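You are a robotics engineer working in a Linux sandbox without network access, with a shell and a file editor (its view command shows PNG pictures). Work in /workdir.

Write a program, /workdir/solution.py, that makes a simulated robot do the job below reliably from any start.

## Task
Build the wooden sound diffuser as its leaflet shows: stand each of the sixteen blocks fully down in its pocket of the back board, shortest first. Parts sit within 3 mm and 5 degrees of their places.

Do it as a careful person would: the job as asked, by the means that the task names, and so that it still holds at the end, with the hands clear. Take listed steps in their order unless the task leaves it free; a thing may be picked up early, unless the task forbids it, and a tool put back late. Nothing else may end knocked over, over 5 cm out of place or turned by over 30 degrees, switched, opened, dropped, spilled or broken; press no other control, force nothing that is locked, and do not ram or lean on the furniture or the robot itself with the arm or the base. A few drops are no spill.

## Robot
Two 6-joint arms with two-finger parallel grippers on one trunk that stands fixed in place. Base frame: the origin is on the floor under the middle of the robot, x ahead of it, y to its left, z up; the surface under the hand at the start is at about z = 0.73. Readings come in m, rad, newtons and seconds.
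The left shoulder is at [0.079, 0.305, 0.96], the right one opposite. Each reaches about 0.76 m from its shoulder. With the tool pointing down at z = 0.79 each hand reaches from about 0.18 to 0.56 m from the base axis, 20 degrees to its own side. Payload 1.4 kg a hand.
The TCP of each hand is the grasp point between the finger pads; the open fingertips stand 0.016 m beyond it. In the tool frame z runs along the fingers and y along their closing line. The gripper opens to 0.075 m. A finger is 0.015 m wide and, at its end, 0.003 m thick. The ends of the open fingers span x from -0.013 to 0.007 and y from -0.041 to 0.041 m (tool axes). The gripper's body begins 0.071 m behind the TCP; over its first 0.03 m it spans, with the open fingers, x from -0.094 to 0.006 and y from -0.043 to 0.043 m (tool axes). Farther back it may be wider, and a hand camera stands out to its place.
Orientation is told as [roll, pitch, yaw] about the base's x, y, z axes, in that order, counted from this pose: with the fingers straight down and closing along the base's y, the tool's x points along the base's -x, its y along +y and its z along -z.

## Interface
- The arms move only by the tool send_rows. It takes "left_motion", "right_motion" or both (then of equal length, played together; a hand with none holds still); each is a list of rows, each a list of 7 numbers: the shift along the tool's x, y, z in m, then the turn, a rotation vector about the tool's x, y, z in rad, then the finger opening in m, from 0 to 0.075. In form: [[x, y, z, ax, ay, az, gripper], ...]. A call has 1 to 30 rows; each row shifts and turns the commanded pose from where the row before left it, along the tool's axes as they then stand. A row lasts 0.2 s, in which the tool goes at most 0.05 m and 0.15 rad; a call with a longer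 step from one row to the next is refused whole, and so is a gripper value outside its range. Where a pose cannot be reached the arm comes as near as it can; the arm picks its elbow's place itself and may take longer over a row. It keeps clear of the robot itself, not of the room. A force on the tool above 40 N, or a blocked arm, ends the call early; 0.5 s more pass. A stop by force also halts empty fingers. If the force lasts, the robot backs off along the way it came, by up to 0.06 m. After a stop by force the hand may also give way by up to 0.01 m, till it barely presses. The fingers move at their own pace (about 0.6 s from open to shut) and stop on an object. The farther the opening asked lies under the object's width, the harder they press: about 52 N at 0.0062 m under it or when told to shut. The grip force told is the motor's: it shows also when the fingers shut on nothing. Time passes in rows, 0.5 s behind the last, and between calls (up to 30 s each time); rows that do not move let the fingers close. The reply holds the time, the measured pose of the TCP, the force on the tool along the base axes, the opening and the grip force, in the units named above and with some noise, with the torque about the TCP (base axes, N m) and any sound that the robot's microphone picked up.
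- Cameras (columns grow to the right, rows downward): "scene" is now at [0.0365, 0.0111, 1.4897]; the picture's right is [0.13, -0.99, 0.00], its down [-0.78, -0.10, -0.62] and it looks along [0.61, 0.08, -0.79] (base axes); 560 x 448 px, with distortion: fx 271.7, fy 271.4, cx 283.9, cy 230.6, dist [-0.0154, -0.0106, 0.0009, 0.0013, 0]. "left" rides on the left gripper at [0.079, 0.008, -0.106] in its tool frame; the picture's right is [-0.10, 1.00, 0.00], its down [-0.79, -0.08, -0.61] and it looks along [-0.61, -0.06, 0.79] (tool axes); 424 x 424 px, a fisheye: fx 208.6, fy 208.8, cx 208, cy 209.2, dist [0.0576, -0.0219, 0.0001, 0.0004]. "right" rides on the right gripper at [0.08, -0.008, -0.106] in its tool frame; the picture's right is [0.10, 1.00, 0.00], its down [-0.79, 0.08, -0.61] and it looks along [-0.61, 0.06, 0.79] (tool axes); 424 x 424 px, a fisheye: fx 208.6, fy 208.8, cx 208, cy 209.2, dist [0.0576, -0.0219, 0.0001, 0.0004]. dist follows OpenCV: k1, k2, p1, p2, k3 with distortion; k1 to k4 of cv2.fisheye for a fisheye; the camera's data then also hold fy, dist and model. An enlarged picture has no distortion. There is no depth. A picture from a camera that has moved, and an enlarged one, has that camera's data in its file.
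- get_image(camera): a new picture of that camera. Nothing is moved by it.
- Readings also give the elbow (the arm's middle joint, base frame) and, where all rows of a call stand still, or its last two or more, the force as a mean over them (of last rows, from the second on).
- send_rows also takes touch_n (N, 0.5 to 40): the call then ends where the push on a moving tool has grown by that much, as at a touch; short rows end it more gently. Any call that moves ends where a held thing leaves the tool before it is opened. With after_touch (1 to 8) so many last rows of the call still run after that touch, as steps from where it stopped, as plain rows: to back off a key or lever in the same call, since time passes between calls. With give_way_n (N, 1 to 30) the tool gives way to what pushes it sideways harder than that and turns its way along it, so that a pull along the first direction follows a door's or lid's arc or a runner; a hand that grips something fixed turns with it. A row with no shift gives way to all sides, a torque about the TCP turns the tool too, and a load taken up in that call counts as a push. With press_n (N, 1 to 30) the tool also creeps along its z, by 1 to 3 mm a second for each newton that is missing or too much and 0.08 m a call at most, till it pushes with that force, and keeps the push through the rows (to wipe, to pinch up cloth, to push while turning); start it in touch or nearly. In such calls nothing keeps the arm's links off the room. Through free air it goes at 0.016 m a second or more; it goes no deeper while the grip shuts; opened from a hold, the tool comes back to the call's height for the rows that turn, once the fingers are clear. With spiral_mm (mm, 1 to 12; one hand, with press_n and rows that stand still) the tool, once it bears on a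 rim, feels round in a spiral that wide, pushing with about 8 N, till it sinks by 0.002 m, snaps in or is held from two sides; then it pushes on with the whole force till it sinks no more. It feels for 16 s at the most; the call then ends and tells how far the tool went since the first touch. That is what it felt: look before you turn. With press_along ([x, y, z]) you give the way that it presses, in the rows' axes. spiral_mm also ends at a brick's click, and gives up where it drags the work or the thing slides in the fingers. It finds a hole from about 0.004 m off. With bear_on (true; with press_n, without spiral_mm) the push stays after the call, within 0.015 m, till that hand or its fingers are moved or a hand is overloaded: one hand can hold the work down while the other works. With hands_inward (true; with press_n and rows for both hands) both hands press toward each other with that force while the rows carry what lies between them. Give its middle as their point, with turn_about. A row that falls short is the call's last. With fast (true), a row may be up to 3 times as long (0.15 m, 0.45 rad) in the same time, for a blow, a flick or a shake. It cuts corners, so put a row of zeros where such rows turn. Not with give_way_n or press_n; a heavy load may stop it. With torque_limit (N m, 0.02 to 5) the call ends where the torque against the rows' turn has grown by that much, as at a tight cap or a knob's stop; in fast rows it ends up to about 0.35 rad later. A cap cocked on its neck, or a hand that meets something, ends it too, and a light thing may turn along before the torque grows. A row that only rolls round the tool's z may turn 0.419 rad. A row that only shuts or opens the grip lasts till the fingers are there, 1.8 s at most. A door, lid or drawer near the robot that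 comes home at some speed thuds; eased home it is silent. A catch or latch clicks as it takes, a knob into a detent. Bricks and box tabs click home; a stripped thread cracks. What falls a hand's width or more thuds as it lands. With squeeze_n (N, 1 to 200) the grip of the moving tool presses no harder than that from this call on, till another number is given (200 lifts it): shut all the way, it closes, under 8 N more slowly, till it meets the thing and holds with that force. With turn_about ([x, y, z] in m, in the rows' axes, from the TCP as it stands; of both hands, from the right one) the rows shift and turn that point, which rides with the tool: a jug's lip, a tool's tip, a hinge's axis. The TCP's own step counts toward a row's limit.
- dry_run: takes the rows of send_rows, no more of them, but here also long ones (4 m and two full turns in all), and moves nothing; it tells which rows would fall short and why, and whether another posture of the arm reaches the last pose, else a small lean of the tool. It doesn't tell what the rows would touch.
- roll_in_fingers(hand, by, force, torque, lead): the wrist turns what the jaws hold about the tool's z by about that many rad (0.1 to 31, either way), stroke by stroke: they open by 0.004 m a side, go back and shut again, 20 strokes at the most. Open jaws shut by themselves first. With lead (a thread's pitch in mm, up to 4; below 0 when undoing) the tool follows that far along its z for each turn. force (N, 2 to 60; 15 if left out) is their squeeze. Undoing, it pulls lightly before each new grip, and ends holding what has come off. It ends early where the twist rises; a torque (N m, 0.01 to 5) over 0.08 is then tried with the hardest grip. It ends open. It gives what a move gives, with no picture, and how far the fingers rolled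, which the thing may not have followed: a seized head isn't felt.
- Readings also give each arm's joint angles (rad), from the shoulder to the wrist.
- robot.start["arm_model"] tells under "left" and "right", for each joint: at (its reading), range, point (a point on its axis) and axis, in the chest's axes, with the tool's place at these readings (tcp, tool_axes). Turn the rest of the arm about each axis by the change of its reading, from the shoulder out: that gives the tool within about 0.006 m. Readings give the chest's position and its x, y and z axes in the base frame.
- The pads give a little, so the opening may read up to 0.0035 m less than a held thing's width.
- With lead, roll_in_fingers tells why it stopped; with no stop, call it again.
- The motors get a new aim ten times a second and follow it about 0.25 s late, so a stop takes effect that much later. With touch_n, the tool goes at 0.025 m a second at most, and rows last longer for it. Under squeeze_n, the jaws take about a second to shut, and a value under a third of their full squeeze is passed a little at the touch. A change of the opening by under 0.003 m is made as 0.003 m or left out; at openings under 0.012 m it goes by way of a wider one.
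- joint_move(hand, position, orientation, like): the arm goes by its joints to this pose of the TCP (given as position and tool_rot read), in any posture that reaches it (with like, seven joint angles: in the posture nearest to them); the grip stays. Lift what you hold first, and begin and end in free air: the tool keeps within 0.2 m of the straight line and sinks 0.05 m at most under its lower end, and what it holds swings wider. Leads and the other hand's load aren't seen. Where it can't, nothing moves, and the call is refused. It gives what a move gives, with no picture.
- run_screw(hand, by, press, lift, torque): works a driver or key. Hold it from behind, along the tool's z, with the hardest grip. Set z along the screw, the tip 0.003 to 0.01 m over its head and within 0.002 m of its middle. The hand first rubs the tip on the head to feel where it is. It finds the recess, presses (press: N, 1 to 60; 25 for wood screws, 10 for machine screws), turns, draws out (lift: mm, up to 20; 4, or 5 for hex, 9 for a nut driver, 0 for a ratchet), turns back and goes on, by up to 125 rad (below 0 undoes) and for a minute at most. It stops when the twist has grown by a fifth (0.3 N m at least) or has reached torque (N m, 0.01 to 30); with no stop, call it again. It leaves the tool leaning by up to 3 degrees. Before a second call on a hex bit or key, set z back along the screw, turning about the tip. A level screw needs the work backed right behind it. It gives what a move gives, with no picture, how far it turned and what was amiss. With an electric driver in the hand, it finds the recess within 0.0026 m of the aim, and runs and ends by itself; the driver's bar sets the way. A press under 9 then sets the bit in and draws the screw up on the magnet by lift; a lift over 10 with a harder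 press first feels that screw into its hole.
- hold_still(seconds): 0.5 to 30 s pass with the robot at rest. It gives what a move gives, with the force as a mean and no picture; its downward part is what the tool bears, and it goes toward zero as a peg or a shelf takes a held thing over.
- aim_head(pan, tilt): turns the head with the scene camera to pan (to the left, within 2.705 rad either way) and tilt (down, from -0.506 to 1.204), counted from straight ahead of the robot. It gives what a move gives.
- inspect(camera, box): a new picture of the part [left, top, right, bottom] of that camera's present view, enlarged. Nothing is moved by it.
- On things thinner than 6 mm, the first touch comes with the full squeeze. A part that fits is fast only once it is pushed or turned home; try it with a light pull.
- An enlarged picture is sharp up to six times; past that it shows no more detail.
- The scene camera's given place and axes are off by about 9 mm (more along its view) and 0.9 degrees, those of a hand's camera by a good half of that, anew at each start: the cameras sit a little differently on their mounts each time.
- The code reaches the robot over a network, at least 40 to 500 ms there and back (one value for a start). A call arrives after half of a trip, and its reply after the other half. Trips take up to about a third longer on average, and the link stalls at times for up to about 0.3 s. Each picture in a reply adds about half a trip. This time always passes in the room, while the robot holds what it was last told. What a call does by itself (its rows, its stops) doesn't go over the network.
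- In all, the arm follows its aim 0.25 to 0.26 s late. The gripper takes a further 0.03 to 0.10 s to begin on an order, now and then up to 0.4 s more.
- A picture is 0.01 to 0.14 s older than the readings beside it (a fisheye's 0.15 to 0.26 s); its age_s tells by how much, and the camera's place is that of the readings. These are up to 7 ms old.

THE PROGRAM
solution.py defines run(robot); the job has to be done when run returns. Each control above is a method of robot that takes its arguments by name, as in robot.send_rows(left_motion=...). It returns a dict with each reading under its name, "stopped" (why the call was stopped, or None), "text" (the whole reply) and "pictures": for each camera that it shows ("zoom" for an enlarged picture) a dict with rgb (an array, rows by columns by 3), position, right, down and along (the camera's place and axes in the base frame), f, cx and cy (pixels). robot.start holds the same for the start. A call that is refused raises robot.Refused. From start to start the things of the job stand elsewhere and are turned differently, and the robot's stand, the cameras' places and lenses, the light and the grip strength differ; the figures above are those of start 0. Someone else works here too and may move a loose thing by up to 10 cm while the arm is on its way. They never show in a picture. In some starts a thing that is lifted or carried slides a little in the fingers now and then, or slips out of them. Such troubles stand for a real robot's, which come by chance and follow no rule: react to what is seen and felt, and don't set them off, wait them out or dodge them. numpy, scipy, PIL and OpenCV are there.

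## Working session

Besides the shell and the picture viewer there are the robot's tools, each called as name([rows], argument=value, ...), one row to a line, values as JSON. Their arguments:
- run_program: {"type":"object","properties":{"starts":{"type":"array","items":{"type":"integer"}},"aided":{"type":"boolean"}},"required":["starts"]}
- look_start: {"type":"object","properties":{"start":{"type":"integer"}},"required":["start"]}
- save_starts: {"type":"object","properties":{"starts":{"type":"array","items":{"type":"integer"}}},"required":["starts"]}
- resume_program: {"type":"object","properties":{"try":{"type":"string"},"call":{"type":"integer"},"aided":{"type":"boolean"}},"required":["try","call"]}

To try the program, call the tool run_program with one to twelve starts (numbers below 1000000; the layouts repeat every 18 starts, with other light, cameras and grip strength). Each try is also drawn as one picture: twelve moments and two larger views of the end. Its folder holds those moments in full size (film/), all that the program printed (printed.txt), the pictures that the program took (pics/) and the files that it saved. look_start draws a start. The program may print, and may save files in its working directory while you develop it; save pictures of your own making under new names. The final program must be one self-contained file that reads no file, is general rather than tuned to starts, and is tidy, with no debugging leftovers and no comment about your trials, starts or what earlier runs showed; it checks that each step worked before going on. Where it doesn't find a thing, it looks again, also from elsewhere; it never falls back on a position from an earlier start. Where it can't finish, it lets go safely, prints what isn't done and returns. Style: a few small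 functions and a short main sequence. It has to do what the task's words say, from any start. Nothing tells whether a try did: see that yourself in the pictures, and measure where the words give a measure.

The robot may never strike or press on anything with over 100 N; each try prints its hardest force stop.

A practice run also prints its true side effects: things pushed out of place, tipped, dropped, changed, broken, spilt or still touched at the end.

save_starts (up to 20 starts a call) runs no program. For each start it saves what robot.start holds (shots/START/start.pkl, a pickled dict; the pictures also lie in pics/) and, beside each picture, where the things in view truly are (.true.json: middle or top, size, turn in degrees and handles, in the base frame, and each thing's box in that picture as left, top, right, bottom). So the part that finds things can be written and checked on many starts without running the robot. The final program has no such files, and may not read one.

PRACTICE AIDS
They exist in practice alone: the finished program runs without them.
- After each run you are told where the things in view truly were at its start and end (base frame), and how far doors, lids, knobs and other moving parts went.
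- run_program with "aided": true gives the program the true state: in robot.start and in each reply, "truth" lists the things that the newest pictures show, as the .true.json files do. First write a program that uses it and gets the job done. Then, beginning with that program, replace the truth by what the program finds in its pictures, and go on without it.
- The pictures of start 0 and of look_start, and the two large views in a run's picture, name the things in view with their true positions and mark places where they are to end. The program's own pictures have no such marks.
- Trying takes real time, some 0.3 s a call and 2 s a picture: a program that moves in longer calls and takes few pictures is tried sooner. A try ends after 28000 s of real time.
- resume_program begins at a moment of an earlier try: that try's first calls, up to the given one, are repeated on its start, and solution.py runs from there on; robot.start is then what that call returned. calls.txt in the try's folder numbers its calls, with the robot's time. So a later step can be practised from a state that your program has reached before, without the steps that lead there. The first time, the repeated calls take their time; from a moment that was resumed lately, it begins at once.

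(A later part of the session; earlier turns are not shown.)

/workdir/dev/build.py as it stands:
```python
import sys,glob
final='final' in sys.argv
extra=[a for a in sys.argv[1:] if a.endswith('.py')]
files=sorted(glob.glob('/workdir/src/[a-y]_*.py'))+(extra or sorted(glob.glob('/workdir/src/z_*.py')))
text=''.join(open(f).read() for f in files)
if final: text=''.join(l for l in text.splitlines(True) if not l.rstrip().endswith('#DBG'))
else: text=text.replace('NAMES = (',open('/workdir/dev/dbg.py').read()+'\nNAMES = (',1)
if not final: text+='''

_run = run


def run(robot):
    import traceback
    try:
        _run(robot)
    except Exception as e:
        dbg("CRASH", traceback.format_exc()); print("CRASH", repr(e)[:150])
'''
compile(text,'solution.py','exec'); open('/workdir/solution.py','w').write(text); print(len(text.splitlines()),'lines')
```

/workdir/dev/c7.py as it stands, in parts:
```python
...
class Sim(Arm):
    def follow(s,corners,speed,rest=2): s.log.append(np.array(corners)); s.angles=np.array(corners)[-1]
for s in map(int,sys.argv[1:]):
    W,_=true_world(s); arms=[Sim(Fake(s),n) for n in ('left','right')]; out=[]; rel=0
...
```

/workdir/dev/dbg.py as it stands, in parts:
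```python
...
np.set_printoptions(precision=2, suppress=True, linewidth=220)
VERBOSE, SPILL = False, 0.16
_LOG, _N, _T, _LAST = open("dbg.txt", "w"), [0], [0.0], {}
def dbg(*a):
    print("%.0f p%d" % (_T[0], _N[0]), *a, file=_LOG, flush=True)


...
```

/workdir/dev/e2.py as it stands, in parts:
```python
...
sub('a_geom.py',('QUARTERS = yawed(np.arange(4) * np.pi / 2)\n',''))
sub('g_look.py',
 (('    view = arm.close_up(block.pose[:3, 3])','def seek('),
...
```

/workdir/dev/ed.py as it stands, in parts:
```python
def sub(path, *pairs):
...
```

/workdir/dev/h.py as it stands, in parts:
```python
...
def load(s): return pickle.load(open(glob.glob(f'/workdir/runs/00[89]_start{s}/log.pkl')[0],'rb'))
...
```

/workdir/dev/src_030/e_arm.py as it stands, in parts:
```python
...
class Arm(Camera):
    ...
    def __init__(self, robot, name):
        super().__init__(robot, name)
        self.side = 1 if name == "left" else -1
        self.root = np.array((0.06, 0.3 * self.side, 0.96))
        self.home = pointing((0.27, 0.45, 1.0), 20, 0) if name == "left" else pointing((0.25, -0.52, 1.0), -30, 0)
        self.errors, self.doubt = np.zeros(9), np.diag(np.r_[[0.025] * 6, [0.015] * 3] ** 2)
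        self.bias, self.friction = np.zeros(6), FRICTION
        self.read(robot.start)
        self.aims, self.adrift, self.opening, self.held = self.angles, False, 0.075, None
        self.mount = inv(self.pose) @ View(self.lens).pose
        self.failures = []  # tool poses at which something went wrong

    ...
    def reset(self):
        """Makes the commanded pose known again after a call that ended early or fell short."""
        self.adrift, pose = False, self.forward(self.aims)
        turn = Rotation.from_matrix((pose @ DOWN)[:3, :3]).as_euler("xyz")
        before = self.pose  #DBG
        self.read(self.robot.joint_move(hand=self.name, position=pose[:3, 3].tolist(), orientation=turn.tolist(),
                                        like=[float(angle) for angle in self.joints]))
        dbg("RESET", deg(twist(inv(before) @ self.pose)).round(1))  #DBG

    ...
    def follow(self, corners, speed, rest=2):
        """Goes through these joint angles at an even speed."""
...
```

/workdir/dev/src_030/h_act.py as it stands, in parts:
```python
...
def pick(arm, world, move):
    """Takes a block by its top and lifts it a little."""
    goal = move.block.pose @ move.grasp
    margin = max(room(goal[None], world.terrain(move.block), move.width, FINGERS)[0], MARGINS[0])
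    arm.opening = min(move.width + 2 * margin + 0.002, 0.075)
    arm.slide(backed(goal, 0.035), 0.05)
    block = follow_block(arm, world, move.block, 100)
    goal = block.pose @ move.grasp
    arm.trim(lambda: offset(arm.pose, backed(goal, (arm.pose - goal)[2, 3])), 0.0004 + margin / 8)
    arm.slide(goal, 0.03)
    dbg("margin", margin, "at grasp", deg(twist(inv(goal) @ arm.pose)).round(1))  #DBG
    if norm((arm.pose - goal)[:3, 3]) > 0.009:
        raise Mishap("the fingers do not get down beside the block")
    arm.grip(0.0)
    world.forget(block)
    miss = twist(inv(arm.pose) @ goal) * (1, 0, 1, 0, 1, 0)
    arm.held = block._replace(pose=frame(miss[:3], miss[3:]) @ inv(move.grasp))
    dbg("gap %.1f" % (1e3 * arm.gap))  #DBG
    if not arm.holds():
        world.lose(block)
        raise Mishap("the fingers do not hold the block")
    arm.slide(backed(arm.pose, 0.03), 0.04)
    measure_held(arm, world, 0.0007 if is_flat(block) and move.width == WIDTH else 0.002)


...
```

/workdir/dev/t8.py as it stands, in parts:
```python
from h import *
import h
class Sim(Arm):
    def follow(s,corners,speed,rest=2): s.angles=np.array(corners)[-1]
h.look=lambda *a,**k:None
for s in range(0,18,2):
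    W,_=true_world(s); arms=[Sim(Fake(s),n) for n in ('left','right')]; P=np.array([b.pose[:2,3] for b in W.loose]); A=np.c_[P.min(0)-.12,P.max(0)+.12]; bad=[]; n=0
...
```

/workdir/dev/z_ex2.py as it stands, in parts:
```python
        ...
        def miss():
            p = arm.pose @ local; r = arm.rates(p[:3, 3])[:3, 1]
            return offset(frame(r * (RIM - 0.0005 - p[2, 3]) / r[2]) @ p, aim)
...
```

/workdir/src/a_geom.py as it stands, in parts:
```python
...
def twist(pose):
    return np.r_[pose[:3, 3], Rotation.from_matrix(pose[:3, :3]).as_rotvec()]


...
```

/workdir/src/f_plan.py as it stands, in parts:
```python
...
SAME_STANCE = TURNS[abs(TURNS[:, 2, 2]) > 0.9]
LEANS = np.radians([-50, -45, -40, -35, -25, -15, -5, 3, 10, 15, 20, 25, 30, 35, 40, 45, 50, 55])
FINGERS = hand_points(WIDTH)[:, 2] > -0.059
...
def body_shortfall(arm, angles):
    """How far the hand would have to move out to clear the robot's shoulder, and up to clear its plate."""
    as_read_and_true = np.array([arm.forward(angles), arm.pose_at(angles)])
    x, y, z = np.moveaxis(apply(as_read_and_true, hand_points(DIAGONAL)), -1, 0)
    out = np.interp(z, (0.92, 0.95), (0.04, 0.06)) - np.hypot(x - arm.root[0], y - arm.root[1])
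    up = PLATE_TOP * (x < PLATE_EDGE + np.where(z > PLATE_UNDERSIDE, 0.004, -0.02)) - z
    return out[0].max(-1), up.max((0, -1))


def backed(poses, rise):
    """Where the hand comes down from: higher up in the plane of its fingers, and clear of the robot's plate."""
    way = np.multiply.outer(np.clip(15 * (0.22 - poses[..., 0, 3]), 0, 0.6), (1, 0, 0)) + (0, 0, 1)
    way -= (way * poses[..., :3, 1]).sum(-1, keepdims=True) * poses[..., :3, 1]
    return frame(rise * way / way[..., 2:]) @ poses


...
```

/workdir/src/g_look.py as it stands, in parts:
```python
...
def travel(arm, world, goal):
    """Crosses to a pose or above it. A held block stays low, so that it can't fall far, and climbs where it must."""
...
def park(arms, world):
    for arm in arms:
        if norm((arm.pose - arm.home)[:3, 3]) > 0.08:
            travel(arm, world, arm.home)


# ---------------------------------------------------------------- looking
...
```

```bash
cd /workdir/dev; cat > u11.py <<'E'
from h import *
for f in sorted(glob.glob('../runs/028_start109/st_m*.pkl'),key=lambda f:int(f.split('_m')[-1][:-4]))[::2]:
    a=pickle.load(open(f,'rb'))['arms'][1]
    print(f.split('_')[-1],'bias',(a['bias']*1e3).round(),'fr',(a['friction']*1e3).round(),'aims-angles',((a['aims']-a['angles'])*1e3).round(),'ang',a['angles'].round(2))
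E
python u11.py
```

```text
m92.pkl bias [-1. -8.  7. -4. -0.  0.] fr [ 6. 23. 14. 14. 10.  9.] aims-angles [  7. -29.  16. -12. -14.  -8.] ang [ 0.66  0.65  0.02 -1.26 -0.36 -0.59]
m119.pkl bias [-2. -9.  4.  1.  2.  2.] fr [ 7. 20. 16. 17. 10.  7.] aims-angles [-10.  -5. -24.  35.  16.  -3.] ang [-0.85  0.21 -0.03 -0.24 -0.02  0.33]
m177.pkl bias [  7. -26.  -4.  20.   1.  -3.] fr [13. 10. 17. 11. 13. 14.] aims-angles [ 18.   5. -38.  39.  12.   2.] ang [ 0.77  0.64 -0.32 -0.61  0.19  0.78]
m195.pkl bias [  7. -22. -13.  25.   2.  -3.] fr [14. 16. 13. 14. 11. 10.] aims-angles [  7. -61.  26.  29.  16.  -4.] ang [ 0.17  0.42  1.38 -2.7   0.22  0.2 ]
m203.pkl bias [  5. -19. -16.  25.   4.  -1.] fr [14. 14. 16. 14.  9. 12.] aims-angles [ 12. -73.  22.  45.   7. -15.] ang [ 0.19  0.43  1.38 -2.72  0.23  0.2 ]
m211.pkl bias [  4. -17. -17.  26.   4.   1.] fr [14. 12. 17. 14.  9. 15.] aims-angles [ 25. -79.  23.  47. -19. -15.] ang [ 0.19  0.43  1.38 -2.71  0.23  0.2 ]
m219.pkl bias [  3. -16. -18.  26.   6.   2.] fr [14. 10. 18. 14.  7. 16.] aims-angles [ 17. -78.  20.  50.   9.  -0.] ang [ 0.19  0.43  1.38 -2.72  0.23  0.21]
m227.pkl bias [  1. -14. -20.  27.   6.   4.] fr [14.  8. 20. 16.  8. 17.] aims-angles [ 17. -66.  28.  28. -11. -14.] ang [ 0.19  0.42  1.37 -2.7   0.23  0.2 ]
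m286.pkl bias [ 10. -22. -14.  24.  -3.  -4.] fr [12. 16. 16. 12. 14. 10.] aims-angles [ 14.  36.  21. -19.   9. -19.] ang [ 0.6   0.28  0.54 -1.36 -0.32 -0.53]
m305.pkl bias [ 12. -28.  -9.  27.  -0.  -6.] fr [ 7. 17. 16.  9. 13.  5.] aims-angles [ -9.  22.  15. -12.  12.   7.] ang [ 0.04  0.85 -0.41 -0.76  0.12  0.48]
m313.pkl bias [ 12. -28.  -9.  27.  -0.  -6.] fr [ 7. 17. 16.  9. 13.  5.] aims-angles [-5. 20. 14. -9. 14.  9.] ang [ 0.15  0.82 -0.3  -0.63 -0.09  1.95]
m321.pkl bias [ 11. -27.  -9.  26.  -1.  -6.] fr [ 9. 16. 16.  8. 12.  5.] aims-angles [-8. 22.  8. -3. 16. -4.] ang [ 0.25  0.72  0.03 -1.2  -0.85 -1.12]
m329.pkl bias [ 11. -27.  -9.  26.  -1.  -6.] fr [ 9. 16. 16.  8. 12.  5.] aims-angles [-8. 25.  6. -1. 11.  4.] ang [ 0.04  0.84 -0.4  -0.77  0.12  0.48]
m337.pkl bias [ 11. -27.  -9.  26.  -1.  -6.] fr [ 9. 16. 16.  8. 12.  5.] aims-angles [-7. 25. -4.  2. 11.  4.] ang [ 0.15  0.81 -0.29 -0.64 -0.09  1.96]
m345.pkl bias [ 11. -27.  -9.  26.  -1.  -6.] fr [ 9. 16. 16.  8. 12.  5.] aims-angles [-7. 21. 11. -7. 16. -9.] ang [ 0.25  0.72  0.03 -1.19 -0.85 -1.12]
m353.pkl bias [ 11. -27.  -9.  26.  -1.  -6.] fr [ 9. 16. 16.  8. 12.  5.] aims-angles [  5.  28.   3.  -5.  12. -10.] ang [ 0.39  0.82  0.15 -1.29 -0.89  1.84]
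m361.pkl bias [ 10. -25.  -9.  24.  -2.  -6.] fr [10. 16. 16.  8. 12.  7.] aims-angles [-6. 32. -8.  1. 12.  4.] ang [ 0.05  0.87 -0.43 -0.66 -0.27 -1.06]
m369.pkl bias [  9. -22.  -9.  21.  -1.  -6.] fr [10. 16. 16.  8. 13.  8.] aims-angles [-5. 35. -4. -0.  9.  3.] ang [ 0.04  0.92 -0.51 -0.57  0.24  1.28]
m377.pkl bias [  9. -19.  -8.  18.  -2.  -7.] fr [10. 15. 18.  7. 12.  9.] aims-angles [ -4.  29. -27. -12.   8. -11.] ang [ 0.07  0.65  0.01 -1.23 -0.15 -0.26]
m385.pkl bias [  9. -16. -10.  15.  -2.  -6.] fr [10. 12. 18.  5. 12. 11.] aims-angles [ -7.  31.   6. -10.  11.   4.] ang [-0.06  0.86 -0.41 -0.63  0.5   1.35]
m393.pkl bias [  9. -13.  -9.  12.  -4.  -6.] fr [ 8. 11. 18.  6. 13.  8.] aims-angles [ -8.  27.   8. -16.   8. -14.] ang [ 0.1   0.52  0.43 -1.81 -0.23 -0.23]
m401.pkl bias [  9. -10.  -8.  11.  -2.  -6.] fr [ 8.  9. 17.  5. 14.  8.] aims-angles [-10.  35.  -1.  -6.  13.   7.] ang [ 0.25  0.76 -0.08 -0.89 -0.4   1.89]
m409.pkl bias [ 9. -8. -7.  8. -3. -7.] fr [ 8.  8. 16.  5. 13.  9.] aims-angles [-6. 34. -3. -8. 12.  6.] ang [ 0.04  0.85 -0.35 -0.84 -0.08 -0.27]
m417.pkl bias [ 6. -6. -8.  6. -1. -5.] fr [11. 11. 15.  7. 14. 10.] aims-angles [-9. 28. -2. -5. 14.  7.] ang [-0.05  0.93 -0.46 -0.54 -0.04 -1.78]
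```

```bash
cd /workdir/dev; python - <<'E'
from ed import sub
sub('f_plan.py',('(0.04, 0.06))','(0.035, 0.055))'),('np.clip(15 * (0.22 - poses[..., 0, 3]), 0, 0.6)','np.clip(18 * (0.22 - poses[..., 0, 3]), 0, 0.7)'),
('-15, -5, 3, 10,','-15, -8, -2, 4, 10,'))
sub('g_look.py',('''            travel(arm, world, arm.home)
''','''            travel(arm, world, arm.home)
            arm.reset()
'''))
sub('e_arm.py',('"""Makes the commanded pose known again after a call that ended early or fell short."""','"""Makes the commanded pose known again: it shifts where a call ends early or falls short."""'))
sub('h_act.py',('''    if norm((arm.pose - goal)[:3, 3]) > 0.009:
''','''    miss = twist(inv(arm.pose) @ goal)
    if miss[2] > 0.008 or norm(miss[:3]) > 0.014:
'''))
sub('/workdir/dev/dbg.py',('False, 0.16','False, 0.0'))
sub('/workdir/dev/c7.py',("    def follow(s,corners","    def reset(s): pass\n    def follow(s,corners"),("for s in map(int","import h\ndef _d(*a):\n    if any(isinstance(x,str) and x.startswith('OUT') for x in a): print('   ',*a)\nh.dbg=_d\nfor s in map(int"))
E
python u7.py 028_start94 021_start40; ./c1all c7.py | cut -c1-330
```

```text
028_start94 14 [-1.185 -6.336] [ 0.184 -0.379]
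   0.04 lean -2 yaw -0 x 0.175 z 0.782 slack 0.35 room 0.006 out -4 up -34 blind cost 8.8
   0.04 lean -2 yaw -0 x 0.175 z 0.772 slack 0.34 room 0.004 out -8 up -24 blind cost 10.9
   0.04 lean 4 yaw -0 x 0.183 z 0.783 slack 0.30 room 0.006 out -5 up -24 blind cost 8.2
   0.04 lean 4 yaw -0 x 0.192 z 0.783 slack 0.33 room 0.002 out -7 up -24 blind cost 22.9
   0.04 lean 4 yaw -0 x 0.183 z 0.773 slack 0.29 room 0.004 out -11 up -14 blind cost 10.3
   0.04 lean 10 yaw -0 x 0.191 z 0.783 slack 0.25 room 0.008 out -7 up -12 blind cost 7.9
   0.04 lean 10 yaw -0 x 0.191 z 0.773 slack 0.23 room 0.006 out -7 up -2 blind cost 8.6
021_start40 14 [-1.708  4.089] [ 0.183 -0.369]
   0.04 lean -2 yaw 0 x 0.175 z 0.782 slack 0.35 room 0.004 out -4 up -34 blind cost 11.0
   0.04 lean -2 yaw 0 x 0.175 z 0.772 slack 0.34 room 0.004 out -8 up -24 blind cost 10.9
   0.04 lean 4 yaw 0 x 0.183 z 0.783 slack 0.30 room 0.004 out -5 up -24 blind cost 10.4
   0.04 lean 4 yaw 0 x 0.183 z 0.773 slack 0.28 room 0.004 out -11 up -14 blind cost 10.3
   0.04 lean 10 yaw 0 x 0.191 z 0.783 slack 0.25 room 0.002 out -7 up -12 blind cost 22.9
   0.04 lean 10 yaw 0 x 0.191 z 0.773 slack 0.23 room 0.002 out -7 up -2 blind cost 22.8
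left 0.3 0.16 [0. 0. 0. 0. 0. 0.] 0.34
right 0.3 0.16 [-0.  0. -0. -0.  0.  0.] 0.38
left 0.26 0.3 [ 0.  0. -0. -0. -0. -0.] 0.38
right 0.26 0.3 [ 0.  0.  0. -0.  0.  0.] 0.37
left 0.45 0.14 [ 0. -0.  0.  0. -0.  0.] 0.44
right 0.45 0.14 [-0.  0. -0.  0. -0.  0.] 0.52
left 0.45 0.3 [ 0.  0. -0. -0.  0.  0.] 0.54
right 0.45 0.3 [ 0.  0. -0. -0.  0.  0.] 0.54
left 0.36 0.32 [ 0.  0.  0.  0. -0.  0.] 0.33
right 0.36 0.32 [ 0. -0.  0. -0. -0. -0.] 0.34
0 867/105-49 867/50-50 867/62-60 867/106-74 866/62-60 866/60-60 867/105-65 867/80-80 866/105-61 867/104-80 867/108-80 867/105-80 867/100-100 867/100-100 867/100-100 873/120-120 867/100-100 4s
1 867/105-49 867/110-60 865/104-60 867/29-19 865/60-50 867/85-60 867/81-80 867/108-60 867/60-60 867/105-80 867/85-80 867/80-80 867/100-100 867/100-100 867/101-100 867/100-100 873/120-120 4s
2 867/49-49 867/50-50 867/71-60 867/85-60 867/105-60 867/60-60 867/87-60 867/81-80 867/80-80 867/82-80 867/100-100 867/100-80 867/101-100 867/100-100 873/120-120 867/100-100 3s
3 867/50-50 867/105-49 867/49-49 867/85-60 867/105-60 867/105-60 867/31-20 867/66-60 867/60-20 867/105-80 867/81-80 867/80-80 867/100-100 867/105-100 867/100-100 867/101-100 867/100-100 866/43-20 873/120-120 7s
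4 867/50-50 866/49-49 866/85-60 867/66-60 867/62-60 867/83-60 867/31-19 867/105-60 867/46-20 867/80-80 867/105-80 867/100-80 867/100-80 867/100-100 867/105-100 867/100-100 867/100-100 873/120-120 8s
5 867/105-49 867/85-49 867/61-60 865/50-50 867/60-60 867/105-60 867/105-60 867/82-80 867/80-80 867/109-80 867/80-80 867/101-100 867/100-100 867/101-100 873/120-120 867/100-100 3s
6 867/50-50 867/105-60 867/105-60 867/30-19 867/87-49 867/60-60 867/60-60 867/85-60 867/30-19 867/105-80 867/80-80 867/100-80 866/100-100 867/100-100 867/105-100 867/105-100 867/100-100 873/120-120 6s
7 867/85-50 867/49-49 867/109-60 867/97-20 867/60-60 867/105-60 867/85-60 866/85-80 867/85-60 867/80-80 867/105-100 867/100-100 867/106-80 867/100-100 873/100-100 867/100-100 873/121-120 5s
8 867/50-50 867/104-49 867/111-60 867/68-20 867/60-60 867/60-60 867/61-60 867/60-60 867/81-80 867/84-80 867/82-80 867/105-80 873/85-19 867/100-100 867/100-100 867/101-100 867/100-100 873/121-120 5s
left 0.3 0.16 [0. 0. 0. 0. 0. 0.] 0.34
right 0.3 0.16 [ 0.  0. -0.  0.  0.  0.] 0.38
left 0.26 0.3 [ 0.  0. -0. -0. -0. -0.] 0.38
right 0.26 0.3 [ 0. -0. -0. -0.  0. -0.] 0.37
left 0.45 0.14 [ 0. -0.  0.  0. -0.  0.] 0.44
right 0.45 0.14 [ 0.  0.  0. -0.  0. -0.] 0.52
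left 0.45 0.3 [ 0.  0.  0.  0. -0. -0.] 0.54
right 0.45 0.3 [ 0.  0.  0.  0. -0. -0.] 0.54
left 0.36 0.32 [ 0.  0. -0. -0.  0.  0.] 0.33
right 0.36 0.32 [ 0. -0.  0. -0.  0. -0.] 0.34
9 867/49-49 867/29-19 867/65-60 867/88-50 867/65-42 866/66-60 867/60-60 867/65-60 867/80-80 867/60-60 867/80-80 867/84-80 867/100-100 867/102-80 867/100-100 867/101-100 867/100-100 873/120-120 13s
10 867/105-49 867/50-50 867/49-49 867/61-60 867/60-60 867/84-60 867/81-80 867/108-60 867/80-80 867/102-80 867/105-100 867/105-100 867/100-100 867/100-100 867/100-100 873/121-120 3s
11 867/50-50 867/49-49 867/107-49 867/105-65 867/86-60 867/60-60 867/60-60 867/82-80 867/105-60 867/105-80 867/80-80 867/80-80 867/101-100 867/101-100 867/120-100 873/120-120 889/102-100 3s
12 867/49-49 866/105-60 867/50-50 867/104-60 867/60-60 867/105-60 866/60-60 867/104-80 867/105-80 867/81-80 867/125-80 867/104-100 867/100-100 867/101-100 867/100-100 873/120-120 3s
13 867/105-58 867/110-49 877/50-20 866/60-60 867/28-20 867/65-60 867/106-60 866/60-60 867/45-20 867/85-19 867/60-60 867/29-19 871/114-53 867/105-80 867/106-80 867/102-80 867/81-80 867/100-100 867/105-100 867/105-100 867/100-100 873/120-120 16s
14 867/105-54 867/50-50 867/61-60 867/60-60 867/65-60 867/106-60 867/60-60 867/65-19 866/80-80 867/80-80 867/109-80 866/100-80 896/105-43 867/106-100 867/100-100 867/100-100 867/100-100 873/120-120 5s
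15 867/49-49 866/105-60 867/60-60 867/105-49 867/85-60 867/62-60 867/80-60 867/85-80 867/80-80 867/80-80 867/80-80 867/102-100 867/100-100 867/100-100 872/100-100 873/120-120 4s
16 867/55-49 867/104-49 867/85-50 867/29-19 867/65-60 867/60-60 867/97-60 867/105-80 866/60-60 867/105-80 867/80-80 867/102-100 867/102-80 867/104-100 867/100-100 873/120-120 874/100-100 4s
17 867/85-50 867/49-49 866/105-50 868/29-20 867/70-60 867/105-60 867/60-60 867/105-60 867/80-80 867/80-80 867/105-80 867/100-80 867/109-100 867/100-100 867/100-100 867/100-100 873/120-120 7s
```

```bash
cd /workdir; python dev/build.py; python dev/lint.py | tail -5
```

```text
1657 lines
unused {None, 'time'}
attrs stored only {'drop'}
  keep {'camera'}
  audit {'world'}
long [43, 44]
```

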